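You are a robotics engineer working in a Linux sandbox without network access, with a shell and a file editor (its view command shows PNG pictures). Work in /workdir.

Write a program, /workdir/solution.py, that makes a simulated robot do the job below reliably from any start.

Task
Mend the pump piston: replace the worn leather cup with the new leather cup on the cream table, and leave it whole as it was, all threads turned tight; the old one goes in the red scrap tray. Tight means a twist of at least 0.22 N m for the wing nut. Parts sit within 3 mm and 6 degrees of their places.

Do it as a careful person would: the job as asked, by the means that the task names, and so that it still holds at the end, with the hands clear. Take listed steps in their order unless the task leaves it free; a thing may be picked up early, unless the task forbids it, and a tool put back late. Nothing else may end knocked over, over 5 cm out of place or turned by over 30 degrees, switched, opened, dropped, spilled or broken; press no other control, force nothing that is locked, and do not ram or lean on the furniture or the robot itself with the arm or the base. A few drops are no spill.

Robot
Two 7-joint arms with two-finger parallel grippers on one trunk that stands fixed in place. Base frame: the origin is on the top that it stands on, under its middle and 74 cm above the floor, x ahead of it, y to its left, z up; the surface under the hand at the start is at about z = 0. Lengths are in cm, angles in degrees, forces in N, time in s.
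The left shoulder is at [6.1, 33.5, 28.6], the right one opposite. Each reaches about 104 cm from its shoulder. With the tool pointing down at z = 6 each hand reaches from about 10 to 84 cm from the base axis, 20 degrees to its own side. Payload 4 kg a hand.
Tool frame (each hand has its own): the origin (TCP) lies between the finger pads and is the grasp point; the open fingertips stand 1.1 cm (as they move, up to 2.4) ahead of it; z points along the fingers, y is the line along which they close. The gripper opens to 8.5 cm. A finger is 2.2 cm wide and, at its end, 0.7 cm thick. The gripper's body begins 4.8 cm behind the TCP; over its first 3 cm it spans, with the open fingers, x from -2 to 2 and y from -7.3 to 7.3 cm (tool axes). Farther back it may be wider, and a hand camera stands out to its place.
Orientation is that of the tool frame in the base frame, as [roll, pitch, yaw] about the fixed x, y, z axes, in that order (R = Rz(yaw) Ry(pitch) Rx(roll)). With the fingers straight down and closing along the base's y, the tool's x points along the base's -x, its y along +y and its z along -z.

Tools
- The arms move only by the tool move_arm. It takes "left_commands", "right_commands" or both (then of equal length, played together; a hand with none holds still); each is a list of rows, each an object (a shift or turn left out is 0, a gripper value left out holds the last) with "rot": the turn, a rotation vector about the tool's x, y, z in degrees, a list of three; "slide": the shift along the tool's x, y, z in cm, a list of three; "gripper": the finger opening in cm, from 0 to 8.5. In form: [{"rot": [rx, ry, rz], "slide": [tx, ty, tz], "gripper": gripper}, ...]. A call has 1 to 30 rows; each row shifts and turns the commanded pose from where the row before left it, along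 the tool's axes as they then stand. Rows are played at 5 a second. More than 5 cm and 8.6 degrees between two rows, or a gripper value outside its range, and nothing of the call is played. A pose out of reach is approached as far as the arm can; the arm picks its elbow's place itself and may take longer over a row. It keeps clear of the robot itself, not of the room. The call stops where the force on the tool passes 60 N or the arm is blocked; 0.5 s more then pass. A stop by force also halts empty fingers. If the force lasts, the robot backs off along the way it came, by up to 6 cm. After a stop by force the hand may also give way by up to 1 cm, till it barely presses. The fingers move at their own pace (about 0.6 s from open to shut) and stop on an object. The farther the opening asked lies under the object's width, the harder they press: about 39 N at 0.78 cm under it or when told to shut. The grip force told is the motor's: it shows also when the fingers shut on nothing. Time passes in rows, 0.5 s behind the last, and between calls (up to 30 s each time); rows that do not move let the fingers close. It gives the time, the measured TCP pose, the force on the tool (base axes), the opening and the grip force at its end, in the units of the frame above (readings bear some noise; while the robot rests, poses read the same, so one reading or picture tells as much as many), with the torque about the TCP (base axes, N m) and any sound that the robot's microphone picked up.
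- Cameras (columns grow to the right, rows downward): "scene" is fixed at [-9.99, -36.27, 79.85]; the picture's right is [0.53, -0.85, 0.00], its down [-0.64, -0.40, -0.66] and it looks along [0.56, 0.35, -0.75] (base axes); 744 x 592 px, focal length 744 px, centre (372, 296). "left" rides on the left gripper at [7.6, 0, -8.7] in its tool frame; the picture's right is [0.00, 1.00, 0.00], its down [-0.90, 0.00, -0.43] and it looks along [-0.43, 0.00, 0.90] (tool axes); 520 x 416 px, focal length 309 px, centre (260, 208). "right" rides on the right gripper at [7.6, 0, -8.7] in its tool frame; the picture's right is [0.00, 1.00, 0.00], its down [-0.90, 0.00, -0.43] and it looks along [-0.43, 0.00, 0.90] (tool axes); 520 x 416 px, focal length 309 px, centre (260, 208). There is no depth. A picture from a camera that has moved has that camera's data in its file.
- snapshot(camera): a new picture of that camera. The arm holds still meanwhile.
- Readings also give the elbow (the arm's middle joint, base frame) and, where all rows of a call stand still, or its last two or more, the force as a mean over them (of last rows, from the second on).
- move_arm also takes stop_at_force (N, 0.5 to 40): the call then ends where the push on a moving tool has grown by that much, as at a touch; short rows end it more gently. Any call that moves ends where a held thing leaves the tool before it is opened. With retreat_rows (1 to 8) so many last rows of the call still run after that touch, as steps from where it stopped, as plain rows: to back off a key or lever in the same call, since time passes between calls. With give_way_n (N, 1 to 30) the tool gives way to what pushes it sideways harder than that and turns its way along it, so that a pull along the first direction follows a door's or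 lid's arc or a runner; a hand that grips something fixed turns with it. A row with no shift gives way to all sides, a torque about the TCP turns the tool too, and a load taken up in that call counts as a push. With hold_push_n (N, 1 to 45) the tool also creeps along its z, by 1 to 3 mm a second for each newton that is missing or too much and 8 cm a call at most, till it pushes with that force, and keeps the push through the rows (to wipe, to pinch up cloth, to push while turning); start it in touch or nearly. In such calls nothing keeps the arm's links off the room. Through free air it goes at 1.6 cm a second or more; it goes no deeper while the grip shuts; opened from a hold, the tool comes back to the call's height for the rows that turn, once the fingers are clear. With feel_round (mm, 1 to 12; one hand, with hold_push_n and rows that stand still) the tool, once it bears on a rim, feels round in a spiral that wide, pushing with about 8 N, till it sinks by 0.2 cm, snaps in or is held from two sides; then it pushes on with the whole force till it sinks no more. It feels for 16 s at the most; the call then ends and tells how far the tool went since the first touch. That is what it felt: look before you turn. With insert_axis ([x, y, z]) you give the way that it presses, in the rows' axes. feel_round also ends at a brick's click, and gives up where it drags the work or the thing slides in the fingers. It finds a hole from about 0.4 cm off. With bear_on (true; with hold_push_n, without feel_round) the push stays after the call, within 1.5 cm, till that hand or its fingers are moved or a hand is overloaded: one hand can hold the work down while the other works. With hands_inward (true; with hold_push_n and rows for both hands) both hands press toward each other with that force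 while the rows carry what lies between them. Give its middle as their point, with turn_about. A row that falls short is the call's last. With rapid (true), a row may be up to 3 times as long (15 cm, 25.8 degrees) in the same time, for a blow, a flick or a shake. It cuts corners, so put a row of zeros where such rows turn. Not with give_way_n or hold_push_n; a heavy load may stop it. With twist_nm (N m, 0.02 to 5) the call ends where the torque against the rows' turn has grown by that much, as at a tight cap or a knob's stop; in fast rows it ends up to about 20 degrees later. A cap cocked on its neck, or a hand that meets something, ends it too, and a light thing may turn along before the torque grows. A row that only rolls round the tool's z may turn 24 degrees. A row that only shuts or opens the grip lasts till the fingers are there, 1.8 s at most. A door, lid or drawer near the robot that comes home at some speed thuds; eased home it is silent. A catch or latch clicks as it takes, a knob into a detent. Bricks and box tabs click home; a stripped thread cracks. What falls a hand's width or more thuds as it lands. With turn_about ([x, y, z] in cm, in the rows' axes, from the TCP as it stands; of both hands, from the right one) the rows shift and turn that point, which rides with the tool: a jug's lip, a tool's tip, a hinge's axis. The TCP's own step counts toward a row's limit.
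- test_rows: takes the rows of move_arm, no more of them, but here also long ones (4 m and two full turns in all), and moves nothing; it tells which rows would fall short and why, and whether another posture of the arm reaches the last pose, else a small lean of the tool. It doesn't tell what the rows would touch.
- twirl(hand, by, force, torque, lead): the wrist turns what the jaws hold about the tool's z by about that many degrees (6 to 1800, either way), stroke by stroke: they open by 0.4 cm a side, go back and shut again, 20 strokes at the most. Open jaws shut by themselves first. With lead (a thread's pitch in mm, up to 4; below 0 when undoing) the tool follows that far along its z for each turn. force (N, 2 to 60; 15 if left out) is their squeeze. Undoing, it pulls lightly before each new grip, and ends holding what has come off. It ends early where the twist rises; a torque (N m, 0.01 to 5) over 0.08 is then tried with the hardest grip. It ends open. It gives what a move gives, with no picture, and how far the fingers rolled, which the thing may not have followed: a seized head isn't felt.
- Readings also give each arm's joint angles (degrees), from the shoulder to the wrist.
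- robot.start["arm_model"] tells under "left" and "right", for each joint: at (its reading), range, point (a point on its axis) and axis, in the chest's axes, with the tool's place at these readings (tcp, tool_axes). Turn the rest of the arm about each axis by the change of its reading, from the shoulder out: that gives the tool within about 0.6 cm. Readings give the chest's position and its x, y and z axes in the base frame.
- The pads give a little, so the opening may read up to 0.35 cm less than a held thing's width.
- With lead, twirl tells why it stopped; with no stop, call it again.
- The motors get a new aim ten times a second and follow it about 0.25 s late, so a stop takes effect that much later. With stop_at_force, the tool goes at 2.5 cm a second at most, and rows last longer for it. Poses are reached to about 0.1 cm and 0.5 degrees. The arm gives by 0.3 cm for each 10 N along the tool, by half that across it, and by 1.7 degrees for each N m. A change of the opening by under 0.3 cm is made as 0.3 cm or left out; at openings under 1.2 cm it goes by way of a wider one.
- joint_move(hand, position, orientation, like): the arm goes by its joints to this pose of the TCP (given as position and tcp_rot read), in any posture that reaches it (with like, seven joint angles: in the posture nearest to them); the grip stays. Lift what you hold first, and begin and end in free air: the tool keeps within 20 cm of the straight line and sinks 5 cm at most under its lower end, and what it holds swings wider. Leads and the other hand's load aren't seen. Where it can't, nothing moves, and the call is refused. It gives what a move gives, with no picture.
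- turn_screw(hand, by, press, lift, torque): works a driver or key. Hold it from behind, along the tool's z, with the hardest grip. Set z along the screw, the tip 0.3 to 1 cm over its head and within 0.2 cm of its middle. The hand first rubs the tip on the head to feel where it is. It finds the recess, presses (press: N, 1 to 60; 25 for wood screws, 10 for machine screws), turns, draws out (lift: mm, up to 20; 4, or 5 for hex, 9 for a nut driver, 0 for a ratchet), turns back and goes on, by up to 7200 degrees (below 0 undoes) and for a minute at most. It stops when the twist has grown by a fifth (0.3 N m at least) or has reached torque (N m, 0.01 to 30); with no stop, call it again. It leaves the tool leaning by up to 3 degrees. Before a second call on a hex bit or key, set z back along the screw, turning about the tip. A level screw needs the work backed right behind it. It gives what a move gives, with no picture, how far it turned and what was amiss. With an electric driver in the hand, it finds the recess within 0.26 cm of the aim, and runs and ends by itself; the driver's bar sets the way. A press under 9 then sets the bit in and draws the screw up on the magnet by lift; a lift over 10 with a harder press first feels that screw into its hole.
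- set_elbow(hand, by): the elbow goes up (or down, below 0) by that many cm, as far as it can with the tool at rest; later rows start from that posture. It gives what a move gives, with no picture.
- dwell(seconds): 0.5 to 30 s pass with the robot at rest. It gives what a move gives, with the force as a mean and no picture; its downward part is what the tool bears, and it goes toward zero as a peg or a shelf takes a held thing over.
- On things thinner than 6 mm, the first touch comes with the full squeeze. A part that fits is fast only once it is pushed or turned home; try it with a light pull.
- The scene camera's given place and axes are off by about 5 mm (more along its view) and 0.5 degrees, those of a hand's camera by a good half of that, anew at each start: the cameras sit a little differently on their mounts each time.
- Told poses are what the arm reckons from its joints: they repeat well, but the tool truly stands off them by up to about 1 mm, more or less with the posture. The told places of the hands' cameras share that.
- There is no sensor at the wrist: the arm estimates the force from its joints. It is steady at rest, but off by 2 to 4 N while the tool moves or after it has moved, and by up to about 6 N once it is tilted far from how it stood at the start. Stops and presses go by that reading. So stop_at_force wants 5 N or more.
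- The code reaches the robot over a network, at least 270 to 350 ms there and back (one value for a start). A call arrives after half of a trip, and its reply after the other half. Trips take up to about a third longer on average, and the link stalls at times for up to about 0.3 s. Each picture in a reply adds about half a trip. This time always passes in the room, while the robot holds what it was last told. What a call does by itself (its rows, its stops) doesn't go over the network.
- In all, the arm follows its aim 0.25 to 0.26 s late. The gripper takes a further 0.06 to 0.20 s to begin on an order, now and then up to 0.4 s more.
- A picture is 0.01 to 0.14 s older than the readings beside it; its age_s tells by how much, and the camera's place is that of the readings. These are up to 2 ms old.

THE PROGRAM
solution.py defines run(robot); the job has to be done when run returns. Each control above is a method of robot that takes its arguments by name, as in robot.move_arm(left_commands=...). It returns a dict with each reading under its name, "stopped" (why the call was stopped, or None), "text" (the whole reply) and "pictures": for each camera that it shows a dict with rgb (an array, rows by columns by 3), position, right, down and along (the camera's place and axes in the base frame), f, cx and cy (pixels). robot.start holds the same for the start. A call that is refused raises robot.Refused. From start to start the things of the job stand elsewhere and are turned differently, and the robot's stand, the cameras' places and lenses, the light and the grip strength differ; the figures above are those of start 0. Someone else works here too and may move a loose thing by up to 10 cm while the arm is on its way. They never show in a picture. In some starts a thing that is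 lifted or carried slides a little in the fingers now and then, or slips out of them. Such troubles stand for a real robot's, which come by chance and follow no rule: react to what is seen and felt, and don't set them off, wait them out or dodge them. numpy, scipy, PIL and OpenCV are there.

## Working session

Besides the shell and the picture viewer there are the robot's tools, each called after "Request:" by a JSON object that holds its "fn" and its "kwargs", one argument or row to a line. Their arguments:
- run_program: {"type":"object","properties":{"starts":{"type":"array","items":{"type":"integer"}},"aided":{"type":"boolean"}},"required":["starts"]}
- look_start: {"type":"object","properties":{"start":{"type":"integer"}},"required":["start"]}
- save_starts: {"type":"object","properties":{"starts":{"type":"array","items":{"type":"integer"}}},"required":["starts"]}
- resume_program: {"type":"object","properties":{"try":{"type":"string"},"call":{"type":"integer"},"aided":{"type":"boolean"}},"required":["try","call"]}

Start 0 reads:
time: 0.0
left_position: [43.72, 14.55, 31.07]
left_tcp_rot: [-180.0, 0.1, 180.0]
left_wrist_force: [-0.3, -0.2, 0.1]
left_moment: [-0.01, -0.03, 0.0]
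left_finger_gap: 8.53
left_gripper_force: 0.0
left_joint angles: [8.3, 17.4, -24.0, 86.8, 7.2, 77.3, 147.1]
left_elbow: [18.3, 31.79, 68.78]
right_position: [46.27, -28.46, 31.47]
right_tcp_rot: [-179.9, 0.0, 179.9]
right_wrist_force: [0.0, 0.2, 0.0]
right_moment: [-0.02, 0.0, 0.0]
right_finger_gap: 8.53
right_gripper_force: 0.0
right_joint angles: [-40.8, 32.3, -78.2, 87.8, 31.7, 85.7, 141.9]
right_elbow: [21.89, -48.1, 64.51]
chest position: [-0.01, -0.02, 28.58]
chest axes: [[1.0, -0.0002, 0.0], [0.0002, 1.0, 0.0], [0.0, 0.0, 1.0]]
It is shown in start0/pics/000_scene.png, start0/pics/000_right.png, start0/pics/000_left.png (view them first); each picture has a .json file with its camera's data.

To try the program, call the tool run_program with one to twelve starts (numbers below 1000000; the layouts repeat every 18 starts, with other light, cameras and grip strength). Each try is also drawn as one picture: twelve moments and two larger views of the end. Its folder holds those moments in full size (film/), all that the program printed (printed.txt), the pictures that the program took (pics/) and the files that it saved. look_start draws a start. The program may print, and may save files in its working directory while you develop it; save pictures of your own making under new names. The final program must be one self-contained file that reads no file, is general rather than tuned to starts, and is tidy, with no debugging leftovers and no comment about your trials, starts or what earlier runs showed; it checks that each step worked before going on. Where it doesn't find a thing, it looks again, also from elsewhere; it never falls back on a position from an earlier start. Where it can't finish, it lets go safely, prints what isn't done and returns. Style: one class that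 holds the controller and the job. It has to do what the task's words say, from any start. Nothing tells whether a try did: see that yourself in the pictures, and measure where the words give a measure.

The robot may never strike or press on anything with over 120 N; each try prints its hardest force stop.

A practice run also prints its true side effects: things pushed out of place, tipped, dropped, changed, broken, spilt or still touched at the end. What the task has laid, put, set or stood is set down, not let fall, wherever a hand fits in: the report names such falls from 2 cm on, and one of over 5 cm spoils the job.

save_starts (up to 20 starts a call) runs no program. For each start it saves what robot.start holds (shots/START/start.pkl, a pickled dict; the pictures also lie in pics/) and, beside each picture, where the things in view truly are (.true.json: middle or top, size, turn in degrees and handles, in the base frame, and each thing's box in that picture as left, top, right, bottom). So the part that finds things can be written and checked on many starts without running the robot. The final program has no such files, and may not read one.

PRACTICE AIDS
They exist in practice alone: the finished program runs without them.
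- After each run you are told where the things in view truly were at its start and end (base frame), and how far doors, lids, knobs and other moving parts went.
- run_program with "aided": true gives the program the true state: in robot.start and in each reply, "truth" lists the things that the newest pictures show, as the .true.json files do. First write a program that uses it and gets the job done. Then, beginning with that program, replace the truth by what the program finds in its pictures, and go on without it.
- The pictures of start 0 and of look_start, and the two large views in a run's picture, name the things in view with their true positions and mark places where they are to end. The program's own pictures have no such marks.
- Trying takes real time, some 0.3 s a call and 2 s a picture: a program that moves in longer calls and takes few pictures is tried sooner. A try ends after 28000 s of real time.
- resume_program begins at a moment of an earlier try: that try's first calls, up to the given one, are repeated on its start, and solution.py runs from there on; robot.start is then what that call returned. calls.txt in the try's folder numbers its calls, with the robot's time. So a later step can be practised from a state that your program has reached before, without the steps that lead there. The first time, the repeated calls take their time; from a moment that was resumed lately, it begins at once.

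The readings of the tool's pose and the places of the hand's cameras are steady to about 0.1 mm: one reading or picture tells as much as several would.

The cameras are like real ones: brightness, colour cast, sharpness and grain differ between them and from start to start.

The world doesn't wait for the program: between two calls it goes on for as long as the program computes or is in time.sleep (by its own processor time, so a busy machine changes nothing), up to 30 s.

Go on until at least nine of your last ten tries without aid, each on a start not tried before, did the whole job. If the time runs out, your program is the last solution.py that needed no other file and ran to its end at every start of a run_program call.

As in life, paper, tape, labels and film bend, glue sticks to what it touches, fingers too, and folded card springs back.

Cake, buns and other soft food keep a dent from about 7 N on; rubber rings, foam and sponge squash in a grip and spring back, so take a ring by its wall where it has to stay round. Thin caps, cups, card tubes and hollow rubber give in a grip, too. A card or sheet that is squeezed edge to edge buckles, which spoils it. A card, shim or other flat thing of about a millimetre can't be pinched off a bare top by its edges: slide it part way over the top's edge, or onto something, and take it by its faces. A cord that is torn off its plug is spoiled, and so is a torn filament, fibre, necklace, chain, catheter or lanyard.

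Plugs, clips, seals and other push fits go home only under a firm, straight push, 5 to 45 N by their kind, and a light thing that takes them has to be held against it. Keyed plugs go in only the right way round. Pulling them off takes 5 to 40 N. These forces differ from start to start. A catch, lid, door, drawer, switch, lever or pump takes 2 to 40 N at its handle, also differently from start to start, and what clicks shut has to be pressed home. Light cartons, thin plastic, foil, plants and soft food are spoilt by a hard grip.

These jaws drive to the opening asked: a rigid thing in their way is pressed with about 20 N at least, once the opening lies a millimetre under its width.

```bash
cd /workdir; ls -laR . | head -50; cat start0/pics/*.json; nproc; free -g; python3 -V
```

```text
.:
total 16
drwxr-xr-x  4 agent agent 4096 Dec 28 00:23 .
drwxr-xr-x 22 root  root  4096 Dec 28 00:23 ..
drwxr-xr-x  2 agent agent 4096 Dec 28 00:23 pics
drwxr-xr-x  3 agent agent 4096 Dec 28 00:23 start0

./pics:
total 8
drwxr-xr-x 2 agent agent 4096 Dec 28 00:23 .
drwxr-xr-x 4 agent agent 4096 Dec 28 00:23 ..

./start0:
total 12
drwxr-xr-x 3 agent agent 4096 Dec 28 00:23 .
drwxr-xr-x 4 agent agent 4096 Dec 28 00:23 ..
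drwxr-xr-x 2 agent agent 4096 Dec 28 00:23 pics

./start0/pics:
total 1164
drwxr-xr-x 2 agent agent   4096 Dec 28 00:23 .
drwxr-xr-x 3 agent agent   4096 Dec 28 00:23 ..
-rw-r--r-- 1 agent agent    191 Jan  1  1970 000_left.json
-rw-r--r-- 1 agent agent 325335 Jan  1  1970 000_left.png
-rw-r--r-- 1 agent agent    194 Jan  1  1970 000_right.json
-rw-r--r-- 1 agent agent 266589 Jan  1  1970 000_right.png
-rw-r--r-- 1 agent agent    196 Jan  1  1970 000_scene.json
-rw-r--r-- 1 agent agent 571644 Jan  1  1970 000_scene.png
{"position": [36.11, 14.5, 39.74], "right": [-0.0008, 1.0, 0.0008], "down": [0.9022, 0.0003, 0.4313], "along": [0.4313, 0.0011, -0.9022], "f": 309.1, "cx": 260.0, "cy": 208.0, "age_s": 0.034}{"position": [38.72, -28.37, 40.11], "right": [0.0014, 1.0, -0.001], "down": [0.9024, -0.0009, 0.4309], "along": [0.4309, -0.0015, -0.9024], "f": 309.1, "cx": 260.0, "cy": 208.0, "age_s": 0.048}{"position": [-9.99, -36.27, 79.85], "right": [0.5299, -0.8481, 0.0], "down": [-0.6383, -0.3988, -0.6584], "along": [0.5584, 0.3489, -0.7527], "f": 743.6, "cx": 372.0, "cy": 296.0, "age_s": 0.049}2
               total        used        free      shared  buff/cache   available
Mem:               3           0           3           0           0           3
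Swap:              0           0           0
Python 3.13.15
```

View /workdir/start0/pics/000_scene.png

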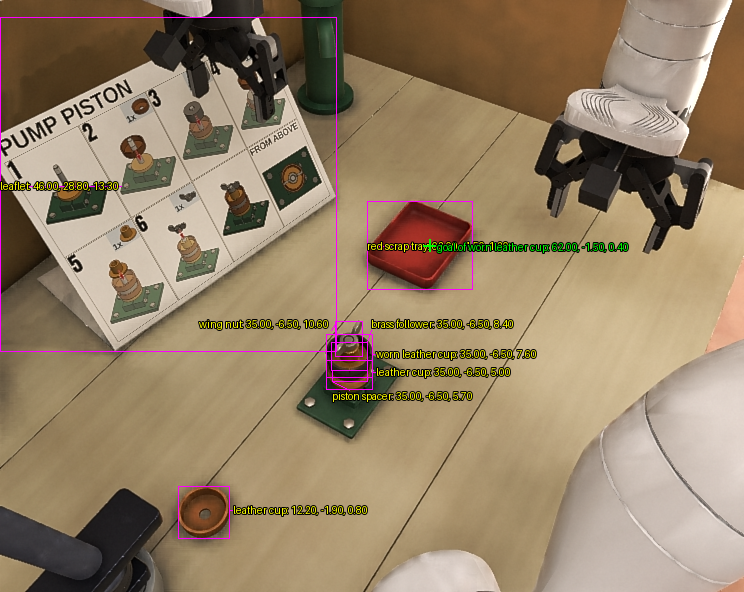

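View /workdir/start0/pics/000_right.png

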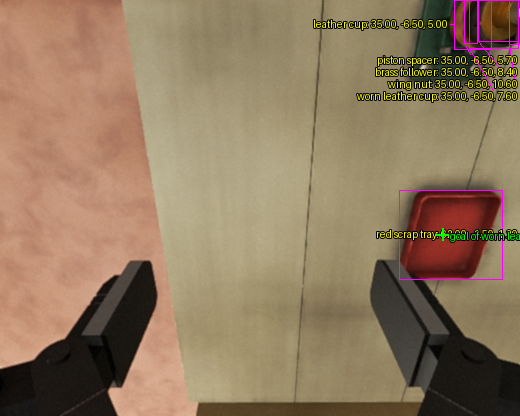

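View /workdir/start0/pics/000_left.png

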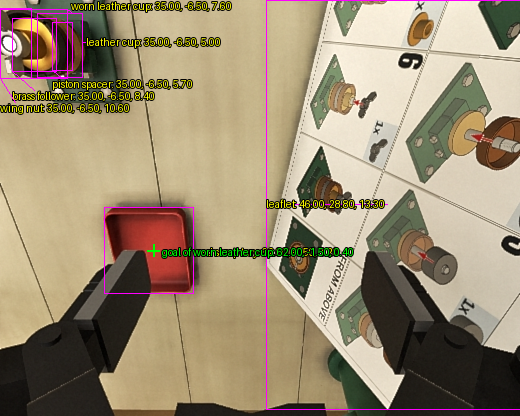

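Request:
{"fn": "save_starts", "kwargs": {
  "starts": [0,1,2,3,4,5,6,7,8,9,10,11,12,13,14,15,16,17]
}}

```text
shots/0: start.pkl, pics/000_scene.true.json, pics/000_right.true.json, pics/000_left.true.json
shots/1: start.pkl, pics/000_scene.true.json, pics/000_right.true.json, pics/000_left.true.json
shots/2: start.pkl, pics/000_scene.true.json, pics/000_right.true.json, pics/000_left.true.json
shots/3: start.pkl, pics/000_scene.true.json, pics/000_right.true.json, pics/000_left.true.json
shots/4: start.pkl, pics/000_scene.true.json, pics/000_right.true.json, pics/000_left.true.json
shots/5: start.pkl, pics/000_scene.true.json, pics/000_right.true.json, pics/000_left.true.json
shots/6: start.pkl, pics/000_scene.true.json, pics/000_right.true.json, pics/000_left.true.json
shots/7: start.pkl, pics/000_scene.true.json, pics/000_right.true.json, pics/000_left.true.json
shots/8: start.pkl, pics/000_scene.true.json, pics/000_right.true.json, pics/000_left.true.json
shots/9: start.pkl, pics/000_scene.true.json, pics/000_right.true.json, pics/000_left.true.json
shots/10: start.pkl, pics/000_scene.true.json, pics/000_right.true.json, pics/000_left.true.json
shots/11: start.pkl, pics/000_scene.true.json, pics/000_right.true.json, pics/000_left.true.json
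shots/12: start.pkl, pics/000_scene.true.json, pics/000_right.true.json, pics/000_left.true.json
shots/13: start.pkl, pics/000_scene.true.json, pics/000_right.true.json, pics/000_left.true.json
shots/14: start.pkl, pics/000_scene.true.json, pics/000_right.true.json, pics/000_left.true.json
shots/15: start.pkl, pics/000_scene.true.json, pics/000_right.true.json, pics/000_left.true.json
shots/16: start.pkl, pics/000_scene.true.json, pics/000_right.true.json, pics/000_left.true.json
shots/17: start.pkl, pics/000_scene.true.json, pics/000_right.true.json, pics/000_left.true.json
```

```bash
cd /workdir; ls -R shots/0; cat shots/0/pics/000_scene.true.json; echo; python3 -c "
import pickle
d=pickle.load(open('shots/0/start.pkl','rb'))
for k,v in d.items():
    if k=='pictures':
        for c,p in v.items(): print(c,{a:(b if a!='rgb' else b.shape) for a,b in p.items()})
    else: print(k,':',v)
"
```

```text
shots/0:
pics
start.pkl

shots/0/pics:
000_left.json
000_left.png
000_left.true.json
000_right.json
000_right.png
000_right.true.json
000_scene.json
000_scene.png
000_scene.true.json
{"time_s": 0.0, "things": [{"name": "leather cup", "centre": [35.0, -6.5, 5.0], "size": [5.6, 5.6, 1.6], "yaw": 0.0, "tilt": 0, "foot_top_z": [4.2, 5.8], "box": [326, 360, 372, 389]}, {"name": "piston spacer", "centre": [35.0, -6.5, 5.7], "size": [4.4, 4.4, 2.2], "yaw": 0.0, "tilt": 0, "foot_top_z": [4.6, 6.8], "box": [332, 370, 367, 381]}, {"name": "leather cup", "centre": [12.2, -1.9, 0.8], "size": [5.6, 5.6, 1.6], "yaw": -97.0, "tilt": 0, "foot_top_z": [0.0, 1.6], "box": [178, 486, 229, 538]}, {"name": "brass follower", "centre": [35.0, -6.5, 8.4], "size": [4.4, 4.4, 2.4], "yaw": 0.0, "tilt": 0, "foot_top_z": [7.2, 9.6], "box": [331, 342, 367, 370]}, {"name": "wing nut", "centre": [35.0, -6.5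, 10.6], "size": [5.2, 2.1, 2.1], "yaw": 0.0, "tilt": 0, "foot_top_z": [9.6, 11.7], "box": [335, 321, 362, 356]}, {"name": "worn leather cup", "centre": [35.0, -6.5, 7.6], "size": [5.6, 5.6, 1.6], "yaw": 0.0, "tilt": 0, "foot_top_z": [6.8, 8.4], "box": [326, 334, 372, 377]}, {"name": "pump scrap", "top": [62.0, -1.5, 0.4], "size": [13.4, 10.4], "yaw": 0.0}, {"name": "leaflet", "centre": [46.0, 28.8, 13.3], "size": [42.0, 19.3, 26.5], "yaw": -10.0, "tilt": 0, "foot_top_z": [0.0, 26.5], "box": [0, 17, 336, 351]}, {"name": "red scrap tray", "centre": [62.0, -1.5, 1.2], "size": [14.0, 11.0, 2.4], "yaw": 0.0, "tilt": 0, "foot_top_z": [0.0, 2.4], "box": [367, 201, 472, 289]}]}
stopped : None
text : time: 0.0
left_position: [43.72, 14.55, 31.07]
left_tcp_rot: [-180.0, 0.1, 180.0]
left_wrist_force: [-0.3, -0.2, 0.1]
left_moment: [-0.01, -0.03, 0.0]
left_finger_gap: 8.53
left_gripper_force: 0.0
left_joint angles: [8.3, 17.4, -24.0, 86.8, 7.2, 77.3, 147.1]
left_elbow: [18.3, 31.79, 68.78]
right_position: [46.27, -28.46, 31.47]
right_tcp_rot: [-179.9, 0.0, 179.9]
right_wrist_force: [0.0, 0.2, 0.0]
right_moment: [-0.02, 0.0, 0.0]
right_finger_gap: 8.53
right_gripper_force: 0.0
right_joint angles: [-40.8, 32.3, -78.2, 87.8, 31.7, 85.7, 141.9]
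right_elbow: [21.89, -48.1, 64.51]
chest position: [-0.01, -0.02, 28.58]
chest axes: [[1.0, -0.0002, 0.0], [0.0002, 1.0, 0.0], [0.0, 0.0, 1.0]]
time : 0.0
left_position : [43.72, 14.55, 31.07]
left_tcp_rot : [-180.0, 0.1, 180.0]
left_wrist_force : [-0.3, -0.2, 0.1]
left_moment : [-0.01, -0.03, 0.0]
left_finger_gap : 8.53
left_gripper_force : 0.0
left_joint angles : [8.3, 17.4, -24.0, 86.8, 7.2, 77.3, 147.1]
left_elbow : [18.3, 31.79, 68.78]
right_position : [46.27, -28.46, 31.47]
right_tcp_rot : [-179.9, 0.0, 179.9]
right_wrist_force : [0.0, 0.2, 0.0]
right_moment : [-0.02, 0.0, 0.0]
right_finger_gap : 8.53
right_gripper_force : 0.0
right_joint angles : [-40.8, 32.3, -78.2, 87.8, 31.7, 85.7, 141.9]
right_elbow : [21.89, -48.1, 64.51]
chest position : [-0.01, -0.02, 28.58]
chest axes : [[1.0, -0.0002, 0.0], [0.0002, 1.0, 0.0], [0.0, 0.0, 1.0]]
scene {'position': array([ -9.99, -36.27,  79.85]), 'right': array([ 0.5299, -0.8481,  0.    ]), 'down': array([-0.6383, -0.3988, -0.6584]), 'along': array([ 0.5584,  0.3489, -0.7527]), 'f': 743.6, 'cx': 372.0, 'cy': 296.0, 'age_s': 0.049, 'rgb': (592, 744, 3)}
right {'position': array([ 38.72, -28.37,  40.11]), 'right': array([ 0.0014,  1.    , -0.001 ]), 'down': array([ 9.024e-01, -9.000e-04,  4.309e-01]), 'along': array([ 0.4309, -0.0015, -0.9024]), 'f': 309.1, 'cx': 260.0, 'cy': 208.0, 'age_s': 0.048, 'rgb': (416, 520, 3)}
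left {'position': array([36.11, 14.5 , 39.74]), 'right': array([-8.e-04,  1.e+00,  8.e-04]), 'down': array([9.022e-01, 3.000e-04, 4.313e-01]), 'along': array([ 0.4313,  0.0011, -0.9022]), 'f': 309.1, 'cx': 260.0, 'cy': 208.0, 'age_s': 0.034, 'rgb': (416, 520, 3)}
arm_model : {'left': {'at': [8.34, 17.41, -24.0, 86.76, 7.18, 77.29, 147.06], 'range': [[-175.0, 175.0], [-126.0, 126.0], [-175.0, 175.0], [2.0, 145.0], [-175.0, 175.0], [-117.0, 117.0], [-175.0, 175.0]], 'point': [[6.0, 33.0, -12.83], [6.08, 33.53, 0.0], [12.4, 33.25, 20.08], [18.3, 31.8, 40.23], [35.04, 20.2, 35.74], [43.7, 14.57, 33.42], [43.71, 14.55, 16.68]], 'axis': [[0.0, 0.0, -1.0], [0.145, 0.9894, 0.0], [0.296, -0.0434, 0.9542], [0.5165, 0.8476, -0.1217], [0.8189, -0.5305, -0.219], [0.5437, 0.8393, 0.0003], [0.0009, -0.0003, -1.0]], 'slides': [False, False, False, False, False, False, False], 'tcp': [43.72, 14.54, 2.47], 'tool_axes': [[-1.0, 0.0, -0.0009], [0.0, 1.0, -0.0003], [0.0009, -0.0003, -1.0]]}, 'right': {'at': [-40.8, 32.3, -78.19, 87.78, 31.73, 85.69, 141.86], 'range': [[-175.0, 175.0], [-126.0, 126.0], [-175.0, 175.0], [2.0, 145.0], [-175.0, 175.0], [-117.0, 117.0], [-175.0, 175.0]], 'point': [[6.0, -33.0, -12.83], [5.65, -33.41, 0.0], [13.74, -41.24, 17.79], [21.94, -48.14, 35.9], [38.0, -34.9, 34.64], [46.31, -28.38, 33.83], [46.3, -28.4, 17.09]], 'axis': [[0.0, 0.0, 1.0], [0.6535, 0.757, 0.0], [-0.4045, 0.3492, -0.8453], [-0.4926, 0.6956, 0.523], [-0.7857, -0.6139, 0.0765], [-0.6158, 0.7879, -0.0017], [0.0, 0.0021, 1.0]], 'slides': [False, False, False, False, False, False, False], 'tcp': [46.3, -28.43, 2.88], 'tool_axes': [[-1.0, 0.0022, 0.0], [0.0022, 1.0, -0.0021], [0.0, -0.0021, -1.0]]}}
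```

```bash
cd /workdir; python3 -c "
import json,pickle
for s in range(18):
    print('==',s)
    t=json.load(open(f'shots/{s}/pics/000_scene.true.json'))
    d=pickle.load(open(f'shots/{s}/start.pkl','rb'))
    print(d['left_position'],d['right_position'],d['pictures']['scene']['position'],d['pictures']['scene']['f'],d['pictures']['left']['f'],d['pictures']['right']['f'], d.get('chest position'))
    for o in (t if isinstance(t,list) else t.get('things',t)):
        print('  ',{k:v for k,v in o.items() if 'box' not in k})
" | head -120
```

```text
== 0
[43.72, 14.55, 31.07] [46.27, -28.46, 31.47] [ -9.99 -36.27  79.85] 743.6 309.1 309.1 [-0.01, -0.02, 28.58]
   {'name': 'leather cup', 'centre': [35.0, -6.5, 5.0], 'size': [5.6, 5.6, 1.6], 'yaw': 0.0, 'tilt': 0, 'foot_top_z': [4.2, 5.8]}
   {'name': 'piston spacer', 'centre': [35.0, -6.5, 5.7], 'size': [4.4, 4.4, 2.2], 'yaw': 0.0, 'tilt': 0, 'foot_top_z': [4.6, 6.8]}
   {'name': 'leather cup', 'centre': [12.2, -1.9, 0.8], 'size': [5.6, 5.6, 1.6], 'yaw': -97.0, 'tilt': 0, 'foot_top_z': [0.0, 1.6]}
   {'name': 'brass follower', 'centre': [35.0, -6.5, 8.4], 'size': [4.4, 4.4, 2.4], 'yaw': 0.0, 'tilt': 0, 'foot_top_z': [7.2, 9.6]}
   {'name': 'wing nut', 'centre': [35.0, -6.5, 10.6], 'size': [5.2, 2.1, 2.1], 'yaw': 0.0, 'tilt': 0, 'foot_top_z': [9.6, 11.7]}
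   {'name': 'worn leather cup', 'centre': [35.0, -6.5, 7.6], 'size': [5.6, 5.6, 1.6], 'yaw': 0.0, 'tilt': 0, 'foot_top_z': [6.8, 8.4]}
   {'name': 'pump scrap', 'top': [62.0, -1.5, 0.4], 'size': [13.4, 10.4], 'yaw': 0.0}
   {'name': 'leaflet', 'centre': [46.0, 28.8, 13.3], 'size': [42.0, 19.3, 26.5], 'yaw': -10.0, 'tilt': 0, 'foot_top_z': [0.0, 26.5]}
   {'name': 'red scrap tray', 'centre': [62.0, -1.5, 1.2], 'size': [14.0, 11.0, 2.4], 'yaw': 0.0, 'tilt': 0, 'foot_top_z': [0.0, 2.4]}
== 1
[41.22, 20.51, 29.52] [36.07, -10.8, 38.62] [ 95.   -63.42 114.81] 813.3 309.1 309.1 [-0.0, -0.0, 28.58]
   {'name': 'leather cup', 'centre': [45.0, -1.5, 5.0], 'size': [5.6, 5.6, 1.6], 'yaw': 0.0, 'tilt': 0, 'foot_top_z': [4.2, 5.8]}
   {'name': 'piston spacer', 'centre': [45.0, -1.5, 5.7], 'size': [4.4, 4.4, 2.2], 'yaw': 0.0, 'tilt': 0, 'foot_top_z': [4.6, 6.8]}
   {'name': 'leather cup', 'centre': [38.5, 9.1, 0.8], 'size': [5.6, 5.6, 1.6], 'yaw': -85.0, 'tilt': 0, 'foot_top_z': [0.0, 1.6]}
   {'name': 'brass follower', 'centre': [45.0, -1.5, 8.4], 'size': [4.4, 4.4, 2.4], 'yaw': 0.0, 'tilt': 0, 'foot_top_z': [7.2, 9.6]}
   {'name': 'wing nut', 'centre': [45.0, -1.5, 10.6], 'size': [5.2, 2.1, 2.1], 'yaw': 0.0, 'tilt': 0, 'foot_top_z': [9.6, 11.7]}
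   {'name': 'worn leather cup', 'centre': [45.0, -1.5, 7.6], 'size': [5.6, 5.6, 1.6], 'yaw': 0.0, 'tilt': 0, 'foot_top_z': [6.8, 8.4]}
   {'name': 'pump scrap', 'top': [72.0, 3.5, 0.4], 'size': [13.4, 10.4], 'yaw': 0.0}
   {'name': 'leaflet', 'centre': [36.6, 32.4, 13.3], 'size': [42.0, 19.3, 26.5], 'yaw': -12.0, 'tilt': 0, 'foot_top_z': [0.0, 26.5]}
== 2
[36.43, 9.44, 33.66] [39.28, -23.93, 37.13] [-19.95 -26.27 105.03] 813.3 309.1 309.1 [-0.02, -0.01, 28.58]
   {'name': 'leather cup', 'centre': [40.0, -6.5, 5.0], 'size': [5.6, 5.6, 1.6], 'yaw': 0.0, 'tilt': 0, 'foot_top_z': [4.2, 5.8]}
   {'name': 'piston spacer', 'centre': [40.0, -6.5, 5.7], 'size': [4.4, 4.4, 2.2], 'yaw': 0.0, 'tilt': 0, 'foot_top_z': [4.6, 6.8]}
   {'name': 'leather cup', 'centre': [47.1, 1.5, 0.8], 'size': [5.6, 5.6, 1.6], 'yaw': 131.0, 'tilt': 0, 'foot_top_z': [0.0, 1.6]}
   {'name': 'brass follower', 'centre': [40.0, -6.5, 8.4], 'size': [4.4, 4.4, 2.4], 'yaw': 0.0, 'tilt': 0, 'foot_top_z': [7.2, 9.6]}
   {'name': 'wing nut', 'centre': [40.0, -6.5, 10.6], 'size': [5.2, 2.1, 2.1], 'yaw': 0.0, 'tilt': 0, 'foot_top_z': [9.6, 11.7]}
   {'name': 'worn leather cup', 'centre': [40.0, -6.5, 7.6], 'size': [5.6, 5.6, 1.6], 'yaw': 0.0, 'tilt': 0, 'foot_top_z': [6.8, 8.4]}
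   {'name': 'pump scrap', 'top': [67.0, -1.5, 0.4], 'size': [13.4, 10.4], 'yaw': 0.0}
   {'name': 'leaflet', 'centre': [51.5, 21.4, 13.3], 'size': [42.0, 19.3, 26.5], 'yaw': -10.0, 'tilt': 0, 'foot_top_z': [0.0, 26.5]}
== 3
[48.83, 23.82, 29.43] [42.02, -18.78, 34.24] [ 91.95 -30.82  81.71] 743.2 309.1 309.1 [0.02, -0.0, 28.59]
   {'name': 'leather cup', 'centre': [45.0, -1.5, 5.0], 'size': [5.6, 5.6, 1.6], 'yaw': 0.0, 'tilt': 0, 'foot_top_z': [4.2, 5.8]}
   {'name': 'piston spacer', 'centre': [45.0, -1.5, 5.7], 'size': [4.4, 4.4, 2.2], 'yaw': 0.0, 'tilt': 0, 'foot_top_z': [4.6, 6.8]}
   {'name': 'leather cup', 'centre': [34.4, 6.4, 0.8], 'size': [5.6, 5.6, 1.6], 'yaw': -170.0, 'tilt': 0, 'foot_top_z': [0.0, 1.6]}
   {'name': 'brass follower', 'centre': [45.0, -1.5, 8.4], 'size': [4.4, 4.4, 2.4], 'yaw': 0.0, 'tilt': 0, 'foot_top_z': [7.2, 9.6]}
   {'name': 'wing nut', 'centre': [45.0, -1.5, 10.6], 'size': [5.2, 2.1, 2.1], 'yaw': 0.0, 'tilt': 0, 'foot_top_z': [9.6, 11.7]}
   {'name': 'worn leather cup', 'centre': [45.0, -1.5, 7.6], 'size': [5.6, 5.6, 1.6], 'yaw': 0.0, 'tilt': 0, 'foot_top_z': [6.8, 8.4]}
   {'name': 'pump scrap', 'top': [72.0, 3.5, 0.4], 'size': [13.4, 10.4], 'yaw': 0.0}
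   {'name': 'leaflet', 'centre': [50.2, 28.5, 13.3], 'size': [42.0, 19.3, 26.5], 'yaw': 3.0, 'tilt': 0, 'foot_top_z': [0.0, 26.5]}
   {'name': 'red scrap tray', 'centre': [72.0, 3.5, 1.2], 'size': [14.0, 11.0, 2.4], 'yaw': 0.0, 'tilt': 0, 'foot_top_z': [0.0, 2.4]}
== 4
[44.77, 10.54, 31.86] [41.09, -20.73, 38.42] [-53.68 -34.32  79.89] 813.3 309.1 309.1 [0.01, -0.01, 28.58]
   {'name': 'leather cup', 'centre': [45.0, -6.5, 5.0], 'size': [5.6, 5.6, 1.6], 'yaw': 0.0, 'tilt': 0, 'foot_top_z': [4.2, 5.8]}
   {'name': 'piston spacer', 'centre': [45.0, -6.5, 5.7], 'size': [4.4, 4.4, 2.2], 'yaw': 0.0, 'tilt': 0, 'foot_top_z': [4.6, 6.8]}
   {'name': 'leather cup', 'centre': [32.7, -14.6, 0.8], 'size': [5.6, 5.6, 1.6], 'yaw': -31.0, 'tilt': 0, 'foot_top_z': [0.0, 1.6]}
   {'name': 'brass follower', 'centre': [45.0, -6.5, 8.4], 'size': [4.4, 4.4, 2.4], 'yaw': 0.0, 'tilt': 0, 'foot_top_z': [7.2, 9.6]}
   {'name': 'wing nut', 'centre': [45.0, -6.5, 10.6], 'size': [5.2, 2.1, 2.1], 'yaw': 0.0, 'tilt': 0, 'foot_top_z': [9.6, 11.7]}
   {'name': 'worn leather cup', 'centre': [45.0, -6.5, 7.6], 'size': [5.6, 5.6, 1.6], 'yaw': 0.0, 'tilt': 0, 'foot_top_z': [6.8, 8.4]}
   {'name': 'pump scrap', 'top': [72.0, -1.5, 0.4], 'size': [13.4, 10.4], 'yaw': 0.0}
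   {'name': 'leaflet', 'centre': [40.0, 21.9, 13.3], 'size': [42.0, 19.3, 26.5], 'yaw': -18.0, 'tilt': 0, 'foot_top_z': [0.0, 26.5]}
   {'name': 'red scrap tray', 'centre': [72.0, -1.5, 1.2], 'size': [14.0, 11.0, 2.4], 'yaw': 0.0, 'tilt': 0, 'foot_top_z': [0.0, 2.4]}
== 5
[33.23, 17.65, 39.69] [42.49, -17.58, 30.58] [ 10.2   -3.93 100.63] 788.9 309.1 309.1 [-0.0, 0.02, 28.58]
   {'name': 'leather cup', 'centre': [28.5, 5.0, 5.0], 'size': [5.6, 5.6, 1.6], 'yaw': -90.0, 'tilt': 0, 'foot_top_z': [4.2, 5.8]}
   {'name': 'piston spacer', 'centre': [28.5, 5.0, 5.7], 'size': [4.4, 4.4, 2.2], 'yaw': -90.0, 'tilt': 0, 'foot_top_z': [4.6, 6.8]}
   {'name': 'leather cup', 'centre': [35.9, 17.5, 0.8], 'size': [5.6, 5.6, 1.6], 'yaw': -65.0, 'tilt': 0, 'foot_top_z': [0.0, 1.6]}
   {'name': 'brass follower', 'centre': [28.5, 5.0, 8.4], 'size': [4.4, 4.4, 2.4], 'yaw': -90.0, 'tilt': 0, 'foot_top_z': [7.2, 9.6]}
   {'name': 'wing nut', 'centre': [28.5, 5.0, 10.6], 'size': [5.2, 2.1, 2.1], 'yaw': -90.0, 'tilt': 0, 'foot_top_z': [9.6, 11.7]}
   {'name': 'worn leather cup', 'centre': [28.5, 5.0, 7.6], 'size': [5.6, 5.6, 1.6], 'yaw': -90.0, 'tilt': 0, 'foot_top_z': [6.8, 8.4]}
   {'name': 'pump scrap', 'top': [33.5, -22.0, 0.4], 'size': [13.4, 10.4], 'yaw': -90.0}
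   {'name': 'red scrap tray', 'centre': [33.5, -22.0, 1.2], 'size': [14.0, 11.0, 2.4], 'yaw': -90.0, 'tilt': 0, 'foot_top_z': [0.0, 2.4]}
   {'name': 'leaflet', 'centre': [58.8, 15.1, 13.3], 'size': [42.0, 19.3, 26.5], 'yaw': -78.0, 'tilt': 0, 'foot_top_z': [0.0, 26.5]}
   {'name': 'pump barrel', 'centre': [65.9, -45.0, 10.8], 'size': [10.4, 15.5, 21.6], 'yaw': -140.0, 'tilt': 0, 'foot_top_z': [0.0, 21.6]}
== 6
[35.93, 11.08, 37.97] [41.2, -20.49, 29.49] [-12.21 -24.94  68.4 ] 793.7 309.1 309.1 [0.01, 0.01, 28.57]
   {'name': 'leather cup', 'centre': [40.0, -6.5, 5.0], 'size': [5.6, 5.6, 1.6], 'yaw': 0.0, 'tilt': 0, 'foot_top_z': [4.2, 5.8]}
   {'name': 'piston spacer', 'centre': [40.0, -6.5, 5.7], 'size': [4.4, 4.4, 2.2], 'yaw': 0.0, 'tilt': 0, 'foot_top_z': [4.6, 6.8]}
   {'name': 'leather cup', 'centre': [38.8, 4.5, 0.8], 'size': [5.6, 5.6, 1.6], 'yaw': 57.0, 'tilt': 0, 'foot_top_z': [0.0, 1.6]}
   {'name': 'brass follower', 'centre': [40.0, -6.5, 8.4], 'size': [4.4, 4.4, 2.4], 'yaw': 0.0, 'tilt': 0, 'foot_top_z': [7.2, 9.6]}
   {'name': 'wing nut', 'centre': [40.0, -6.5, 10.6], 'size': [5.2, 2.1, 2.1], 'yaw': 0.0, 'tilt': 0, 'foot_top_z': [9.6, 11.7]}
   {'name': 'worn leather cup', 'centre': [40.0, -6.5, 7.6], 'size': [5.6, 5.6, 1.6], 'yaw': 0.0, 'tilt': 0, 'foot_top_z': [6.8, 8.4]}
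   {'name': 'pump scrap', 'top': [67.0, -1.5, 0.4], 'size': [13.4, 10.4], 'yaw': 0.0}
   {'name': 'leaflet', 'centre': [41.4, 24.7, 13.3], 'size': [42.0, 19.3, 26.5], 'yaw': 4.0, 'tilt': 0, 'foot_top_z': [0.0, 26.5]}
   {'name': 'red scrap tray', 'centre': [67.0, -1.5, 1.2], 'size': [14.0, 11.0, 2.4], 'yaw': 0.0, 'tilt': 0, 'foot_top_z': [0.0, 2.4]}
== 7
[34.9, 14.03, 39.19] [47.3, -26.77, 32.63] [ -7.82 -30.77  76.57] 797.9 309.1 309.1 [0.01, -0.01, 28.58]
   {'name': 'leather cup', 'centre': [40.0, -6.5, 5.0], 'size': [5.6, 5.6, 1.6], 'yaw': 0.0, 'tilt': 0, 'foot_top_z': [4.2, 5.8]}
   {'name': 'piston spacer', 'centre': [40.0, -6.5, 5.7], 'size': [4.4, 4.4, 2.2], 'yaw': 0.0, 'tilt': 0, 'foot_top_z': [4.6, 6.8]}
   {'name': 'leather cup', 'centre': [37.7, 6.5, 0.8], 'size': [5.6, 5.6, 1.6], 'yaw': 162.0, 'tilt': 0, 'foot_top_z': [0.0, 1.6]}
   {'name': 'brass follower', 'centre': [40.0, -6.5, 8.4], 'size': [4.4, 4.4, 2.4], 'yaw': 0.0, 'tilt': 0, 'foot_top_z': [7.2, 9.6]}
   {'name': 'wing nut', 'centre': [40.0, -6.5, 10.6], 'size': [5.2, 2.1, 2.1], 'yaw': 0.0, 'tilt': 0, 'foot_top_z': [9.6, 11.7]}
   {'name': 'worn leather cup', 'centre': [40.0, -6.5, 7.6], 'size': [5.6, 5.6, 1.6], 'yaw': 0.0, 'tilt': 0, 'foot_top_z': [6.8, 8.4]}
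   {'name': 'pump scrap', 'top': [67.0, -1.5, 0.4], 'size': [13.4, 10.4], 'yaw': 0.0}
   {'name': 'leaflet', 'centre': [40.4, 25.4, 13.3], 'size': [42.0, 19.3, 26.5], 'yaw': -8.0, 'tilt': 0, 'foot_top_z': [0.0, 26.5]}
== 8
[35.89, 11.11, 36.2] [42.87, -16.46, 32.07] [127.26 -82.89  83.97] 813.3 309.1 309.1 [-0.0, -0.02, 28.59]
   {'name': 'leather cup', 'centre': [45.0, -1.5, 5.0], 'size': [5.6, 5.6, 1.6], 'yaw': 0.0, 'tilt': 0, 'foot_top_z': [4.2, 5.8]}
   {'name': 'piston spacer', 'centre': [45.0, -1.5, 5.7], 'size': [4.4, 4.4, 2.2], 'yaw': 0.0, 'tilt': 0, 'foot_top_z': [4.6, 6.8]}
   {'name': 'leather cup', 'centre': [45.0, -13.8, 0.8], 'size': [5.6, 5.6, 1.6], 'yaw': 161.0, 'tilt': 0, 'foot_top_z': [0.0, 1.6]}
   {'name': 'brass follower', 'centre': [45.0, -1.5, 8.4], 'size': [4.4, 4.4, 2.4], 'yaw': 0.0, 'tilt': 0, 'foot_top_z': [7.2, 9.6]}
   {'name': 'wing nut', 'centre': [45.0, -1.5, 10.6], 'size': [5.2, 2.1, 2.1], 'yaw': 0.0, 'tilt': 0, 'foot_top_z': [9.6, 11.7]}
   {'name': 'worn leather cup', 'centre': [45.0, -1.5, 7.6], 'size': [5.6, 5.6, 1.6], 'yaw': 0.0, 'tilt': 0, 'foot_top_z': [6.8, 8.4]}
   {'name': 'pump scrap', 'top': [72.0, 3.5, 0.4], 'size': [13.4, 10.4], 'yaw': 0.0}
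   {'name': 'leaflet', 'centre': [44.0, 28.4, 13.3], 'size': [42.0, 19.3, 26.5], 'yaw': -2.0, 'tilt': 0, 'foot_top_z': [0.0, 26.5]}
== 9
[35.08, 13.54, 39.55] [45.95, -29.06, 30.83] [-23.42 -54.41  88.58] 813.3 309.1 309.1 [-0.01, -0.01, 28.57]
   {'name': 'leather cup', 'centre': [40.0, -6.5, 5.0], 'size': [5.6, 5.6, 1.6], 'yaw': 0.0, 'tilt': 0, 'foot_top_z': [4.2, 5.8]}
   {'name': 'piston spacer', 'centre': [40.0, -6.5, 5.7], 'size': [4.4, 4.4, 2.2], 'yaw': 0.0, 'tilt': 0, 'foot_top_z': [4.6, 6.8]}
   {'name': 'leather cup', 'centre': [32.7, 2.0, 0.8], 'size': [5.6, 5.6, 1.6], 'yaw': 82.0, 'tilt': 0, 'foot_top_z': [0.0, 1.6]}
   {'name': 'brass follower', 'centre': [40.0, -6.5, 8.4], 'size': [4.4, 4.4, 2.4], 'yaw': 0.0, 'tilt': 0, 'foot_top_z': [7.2, 9.6]}
   {'name': 'wing nut', 'centre': [40.0, -6.5, 10.6], 'size': [5.2, 2.1, 2.1], 'yaw': 0.0, 'tilt': 0, 'foot_top_z': [9.6, 11.7]}
   {'name': 'worn leather cup', 'centre': [40.0, -6.5, 7.6], 'size': [5.6, 5.6, 1.6], 'yaw': 0.0, 'tilt': 0, 'foot_top_z': [6.8, 8.4]}
   {'name': 'pump scrap', 'top': [67.0, -1.5, 0.4], 'size': [13.4, 10.4], 'yaw': 0.0}
   {'name': 'leaflet', 'centre': [46.2, 26.4, 13.3], 'size': [42.0, 19.3, 26.5], 'yaw': 9.0, 'tilt': 0, 'foot_top_z': [0.0, 26.5]}
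== 10
[40.08, 22.54, 37.49] [36.36, -9.54, 34.24] [-3.25 41.24 91.29] 664.9 309.1 309.1 [0.01, -0.0, 28.58]
   {'name': 'leather cup', 'centre': [28.5, 5.0, 5.0], 'size': [5.6, 5.6, 1.6], 'yaw': -90.0, 'tilt': 0, 'foot_top_z': [4.2, 5.8]}
   {'name': 'piston spacer', 'centre': [28.5, 5.0, 5.7], 'size': [4.4, 4.4, 2.2], 'yaw': -90.0, 'tilt': 0, 'foot_top_z': [4.6, 6.8]}
   {'name': 'leather cup', 'centre': [24.9, 23.0, 0.8], 'size': [5.6, 5.6, 1.6], 'yaw': -142.0, 'tilt': 0, 'foot_top_z': [0.0, 1.6]}
   {'name': 'brass follower', 'centre': [28.5, 5.0, 8.4], 'size': [4.4, 4.4, 2.4], 'yaw': -90.0, 'tilt': 0, 'foot_top_z': [7.2, 9.6]}
   {'name': 'wing nut', 'centre': [28.5, 5.0, 10.6], 'size': [5.2, 2.1, 2.1], 'yaw': -90.0, 'tilt': 0, 'foot_top_z': [9.6, 11.7]}
   {'name': 'worn leather cup', 'centre': [28.5, 5.0, 7.6], 'size': [5.6, 5.6, 1.6], 'yaw': -90.0, 'tilt': 0, 'foot_top_z': [6.8, 8.4]}
   {'name': 'pump scrap', 'top': [33.5, -22.0, 0.4], 'size': [13.4, 10.4], 'yaw': -90.0}
   {'name': 'leaflet', 'centre': [58.8, 12.8, 13.3], 'size': [42.0, 19.3, 26.5], 'yaw': -99.0, 'tilt': 0, 'foot_top_z': [0.0, 26.5]}
   {'name': 'red scrap tray', 'centre': [33.5, -22.0, 1.2], 'size': [14.0, 11.0, 2.4], 'yaw': -90.0, 'tilt': 0, 'foot_top_z': [0.0, 2.4]}
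== 11
[45.08, -8.94, 31.64] [40.3, -55.76, 34.54] [-15.59  23.38  74.12] 728.1 309.1 309.1 [-0.02, 0.0, 28.58]
   {'name': 'leather cup', 'centre': [30.8, -18.7, 5.0], 'size': [5.6, 5.6, 1.6], 'yaw': -45.0, 'tilt': 0, 'foot_top_z': [4.2, 5.8]}Exception ignored on flushing sys.stdout:
BrokenPipeError: [Errno 32] Broken pipe
```

```bash
cd /workdir; cat > /tmp/lay.py <<'E'
import json,pickle,sys
import numpy as np
for s in range(18):
    d=pickle.load(open(f'shots/{s}/start.pkl','rb'))
    T={}
    for c in ['scene','left','right']:
        t=json.load(open(f'shots/{s}/pics/000_{c}.true.json'))
        for o in t['things']:
            p=o.get('centre',o.get('top'))
            T.setdefault((o['name'],tuple(p)),[o,[]])[1].append(c[0])
    print('==',s,'L',d['left_position'],d['left_tcp_rot'],'R',d['right_position'],d['right_tcp_rot'],'cam',d['pictures']['scene']['position'],d['pictures']['scene']['rgb'].shape)
    print('    ',' | '.join(f"{k[0]} {list(k[1])} y{o['yaw']:.0f} {''.join(c)}" for k,(o,c) in T.items() if k[0] not in('piston spacer','brass follower','wing nut','pump scrap') and not (k[0]=='leather cup' and k[1][2]>3 and k[1][2]<6)))
E
python3 /tmp/lay.py
python3 -c "
from PIL import Image
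for g in range(3):
    W=Image.new('RGB',(744*3,592*2))
    for i in range(6):
        W.paste(Image.open(f'shots/{g*6+i}/pics/000_scene.png'),((i%3)*744,(i//3)*592))
    W.save(f'/tmp/sc{g}.png')
"
```

```text
== 0 L [43.72, 14.55, 31.07] [-180.0, 0.1, 180.0] R [46.27, -28.46, 31.47] [-179.9, 0.0, 179.9] cam [ -9.99 -36.27  79.85] (592, 744, 3)
     leather cup [12.2, -1.9, 0.8] y-97 slr | worn leather cup [35.0, -6.5, 7.6] y0 slr | leaflet [46.0, 28.8, 13.3] y-10 slr | red scrap tray [62.0, -1.5, 1.2] y0 slr
== 1 L [41.22, 20.51, 29.52] [180.0, 0.1, 180.0] R [36.07, -10.8, 38.62] [180.0, 0.0, 179.9] cam [ 95.   -63.42 114.81] (592, 744, 3)
     leather cup [38.5, 9.1, 0.8] y-85 slr | worn leather cup [45.0, -1.5, 7.6] y0 slr | leaflet [36.6, 32.4, 13.3] y-12 slr
== 2 L [36.43, 9.44, 33.66] [180.0, 0.0, 180.0] R [39.28, -23.93, 37.13] [179.9, 0.1, 179.9] cam [-19.95 -26.27 105.03] (592, 744, 3)
     leather cup [47.1, 1.5, 0.8] y131 slr | worn leather cup [40.0, -6.5, 7.6] y0 slr | leaflet [51.5, 21.4, 13.3] y-10 slr
== 3 L [48.83, 23.82, 29.43] [-180.0, -0.1, -179.8] R [42.02, -18.78, 34.24] [180.0, 0.1, -180.0] cam [ 91.95 -30.82  81.71] (592, 744, 3)
     leather cup [34.4, 6.4, 0.8] y-170 slr | worn leather cup [45.0, -1.5, 7.6] y0 slr | leaflet [50.2, 28.5, 13.3] y3 slr | red scrap tray [72.0, 3.5, 1.2] y0 slr
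== 4 L [44.77, 10.54, 31.86] [-180.0, 0.0, -180.0] R [41.09, -20.73, 38.42] [179.9, 0.1, 179.9] cam [-53.68 -34.32  79.89] (592, 744, 3)
     leather cup [32.7, -14.6, 0.8] y-31 slr | worn leather cup [45.0, -6.5, 7.6] y0 slr | leaflet [40.0, 21.9, 13.3] y-18 slr | red scrap tray [72.0, -1.5, 1.2] y0 slr
== 5 L [33.23, 17.65, 39.69] [179.9, -0.2, 179.9] R [42.49, -17.58, 30.58] [-180.0, 0.0, -180.0] cam [ 10.2   -3.93 100.63] (592, 744, 3)
     leather cup [35.9, 17.5, 0.8] y-65 slr | worn leather cup [28.5, 5.0, 7.6] y-90 slr | red scrap tray [33.5, -22.0, 1.2] y-90 slr | leaflet [58.8, 15.1, 13.3] y-78 slr | pump barrel [65.9, -45.0, 10.8] y-140 slr
== 6 L [35.93, 11.08, 37.97] [-180.0, 0.0, -180.0] R [41.2, -20.49, 29.49] [-180.0, 0.1, 180.0] cam [-12.21 -24.94  68.4 ] (592, 744, 3)
     leather cup [38.8, 4.5, 0.8] y57 slr | worn leather cup [40.0, -6.5, 7.6] y0 slr | leaflet [41.4, 24.7, 13.3] y4 slr | red scrap tray [67.0, -1.5, 1.2] y0 slr
== 7 L [34.9, 14.03, 39.19] [180.0, 0.0, 180.0] R [47.3, -26.77, 32.63] [180.0, 0.0, 179.9] cam [ -7.82 -30.77  76.57] (592, 744, 3)
     leather cup [37.7, 6.5, 0.8] y162 slr | worn leather cup [40.0, -6.5, 7.6] y0 slr | leaflet [40.4, 25.4, 13.3] y-8 slr
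== 8 L [35.89, 11.11, 36.2] [-180.0, 0.0, 179.7] R [42.87, -16.46, 32.07] [179.9, 0.0, 180.0] cam [127.26 -82.89  83.97] (592, 744, 3)
     leather cup [45.0, -13.8, 0.8] y161 slr | worn leather cup [45.0, -1.5, 7.6] y0 slr | leaflet [44.0, 28.4, 13.3] y-2 slr
== 9 L [35.08, 13.54, 39.55] [180.0, 0.1, -180.0] R [45.95, -29.06, 30.83] [-179.9, 0.0, -180.0] cam [-23.42 -54.41  88.58] (592, 744, 3)
     leather cup [32.7, 2.0, 0.8] y82 slr | worn leather cup [40.0, -6.5, 7.6] y0 slr | leaflet [46.2, 26.4, 13.3] y9 slr
== 10 L [40.08, 22.54, 37.49] [-180.0, 0.1, 179.9] R [36.36, -9.54, 34.24] [179.9, 0.0, 179.9] cam [-3.25 41.24 91.29] (592, 744, 3)
     leather cup [24.9, 23.0, 0.8] y-142 slr | worn leather cup [28.5, 5.0, 7.6] y-90 slr | leaflet [58.8, 12.8, 13.3] y-99 slr | red scrap tray [33.5, -22.0, 1.2] y-90 slr
== 11 L [45.08, -8.94, 31.64] [-180.0, 0.0, 180.0] R [40.3, -55.76, 34.54] [180.0, 0.0, 180.0] cam [-15.59  23.38  74.12] (592, 744, 3)
     leather cup [40.1, -12.5, 0.8] y165 slr | worn leather cup [30.8, -18.7, 7.6] y-45 slr | leaflet [51.9, 11.0, 13.3] y-55 slr | red scrap tray [53.4, -34.3, 1.2] y-45 slr
== 12 L [45.96, -0.63, 37.87] [180.0, 0.0, 179.9] R [42.01, -62.44, 31.96] [180.0, 0.0, -180.0] cam [-24.56 -18.94  88.53] (592, 744, 3)
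     leather cup [12.8, 4.9, 0.8] y-99 slr | worn leather cup [27.2, -22.3, 7.6] y-45 slr | leaflet [51.6, -9.5, 13.3] y-36 slr | red scrap tray [49.9, -37.8, 1.2] y-45 slr
== 13 L [33.7, 16.68, 38.61] [-180.0, 0.0, 180.0] R [42.61, -17.28, 33.34] [-180.0, 0.0, -180.0] cam [11.47 -5.04 99.43] (592, 744, 3)
     leather cup [32.2, 18.9, 0.8] y-154 slr | worn leather cup [28.5, 5.0, 7.6] y-90 slr | red scrap tray [33.5, -22.0, 1.2] y-90 slr | leaflet [56.2, 14.3, 13.3] y-75 slr | pump barrel [65.9, -45.0, 10.8] y-140 slr
== 14 L [42.2, 18.39, 31.74] [-180.0, 0.1, 179.9] R [49.21, -23.04, 31.26] [-180.0, 0.0, 180.0] cam [146.36 -90.17 114.98] (592, 744, 3)
     leather cup [34.0, -2.1, 0.8] y7 slr | worn leather cup [45.0, -1.5, 7.6] y0 slr | leaflet [38.8, 33.6, 13.3] y-13 slr
== 15 L [42.33, 17.92, 36.09] [180.0, 0.0, 180.0] R [41.64, -19.52, 38.59] [-180.0, 0.0, -180.0] cam [133.51 -60.82  80.25] (592, 744, 3)
     leather cup [31.1, -5.0, 0.8] y59 slr | worn leather cup [45.0, -1.5, 7.6] y0 slr | leaflet [56.0, 28.8, 13.3] y1 slr
== 16 L [35.23, 13.13, 38.11] [-180.0, 0.0, -180.0] R [48.06, -25.34, 29.58] [-179.8, 0.2, -179.9] cam [ -4.03 -16.61  89.84] (592, 744, 3)
     leather cup [24.2, -4.5, 0.8] y126 slr | worn leather cup [40.0, -1.5, 7.6] y0 slr | leaflet [35.0, 32.3, 13.3] y-9 slr
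== 17 L [45.38, -7.31, 39.23] [180.0, 0.0, -180.0] R [40.97, -63.13, 31.34] [180.0, 0.0, 180.0] cam [ 24.42 -88.19  80.93] (592, 744, 3)
     leather cup [16.4, -14.8, 0.8] y-32 slr | worn leather cup [30.8, -25.8, 7.6] y-45 slr | leaflet [52.6, -0.2, 13.3] y-57 slr | red scrap tray [53.4, -41.4, 1.2] y-45 slr
```

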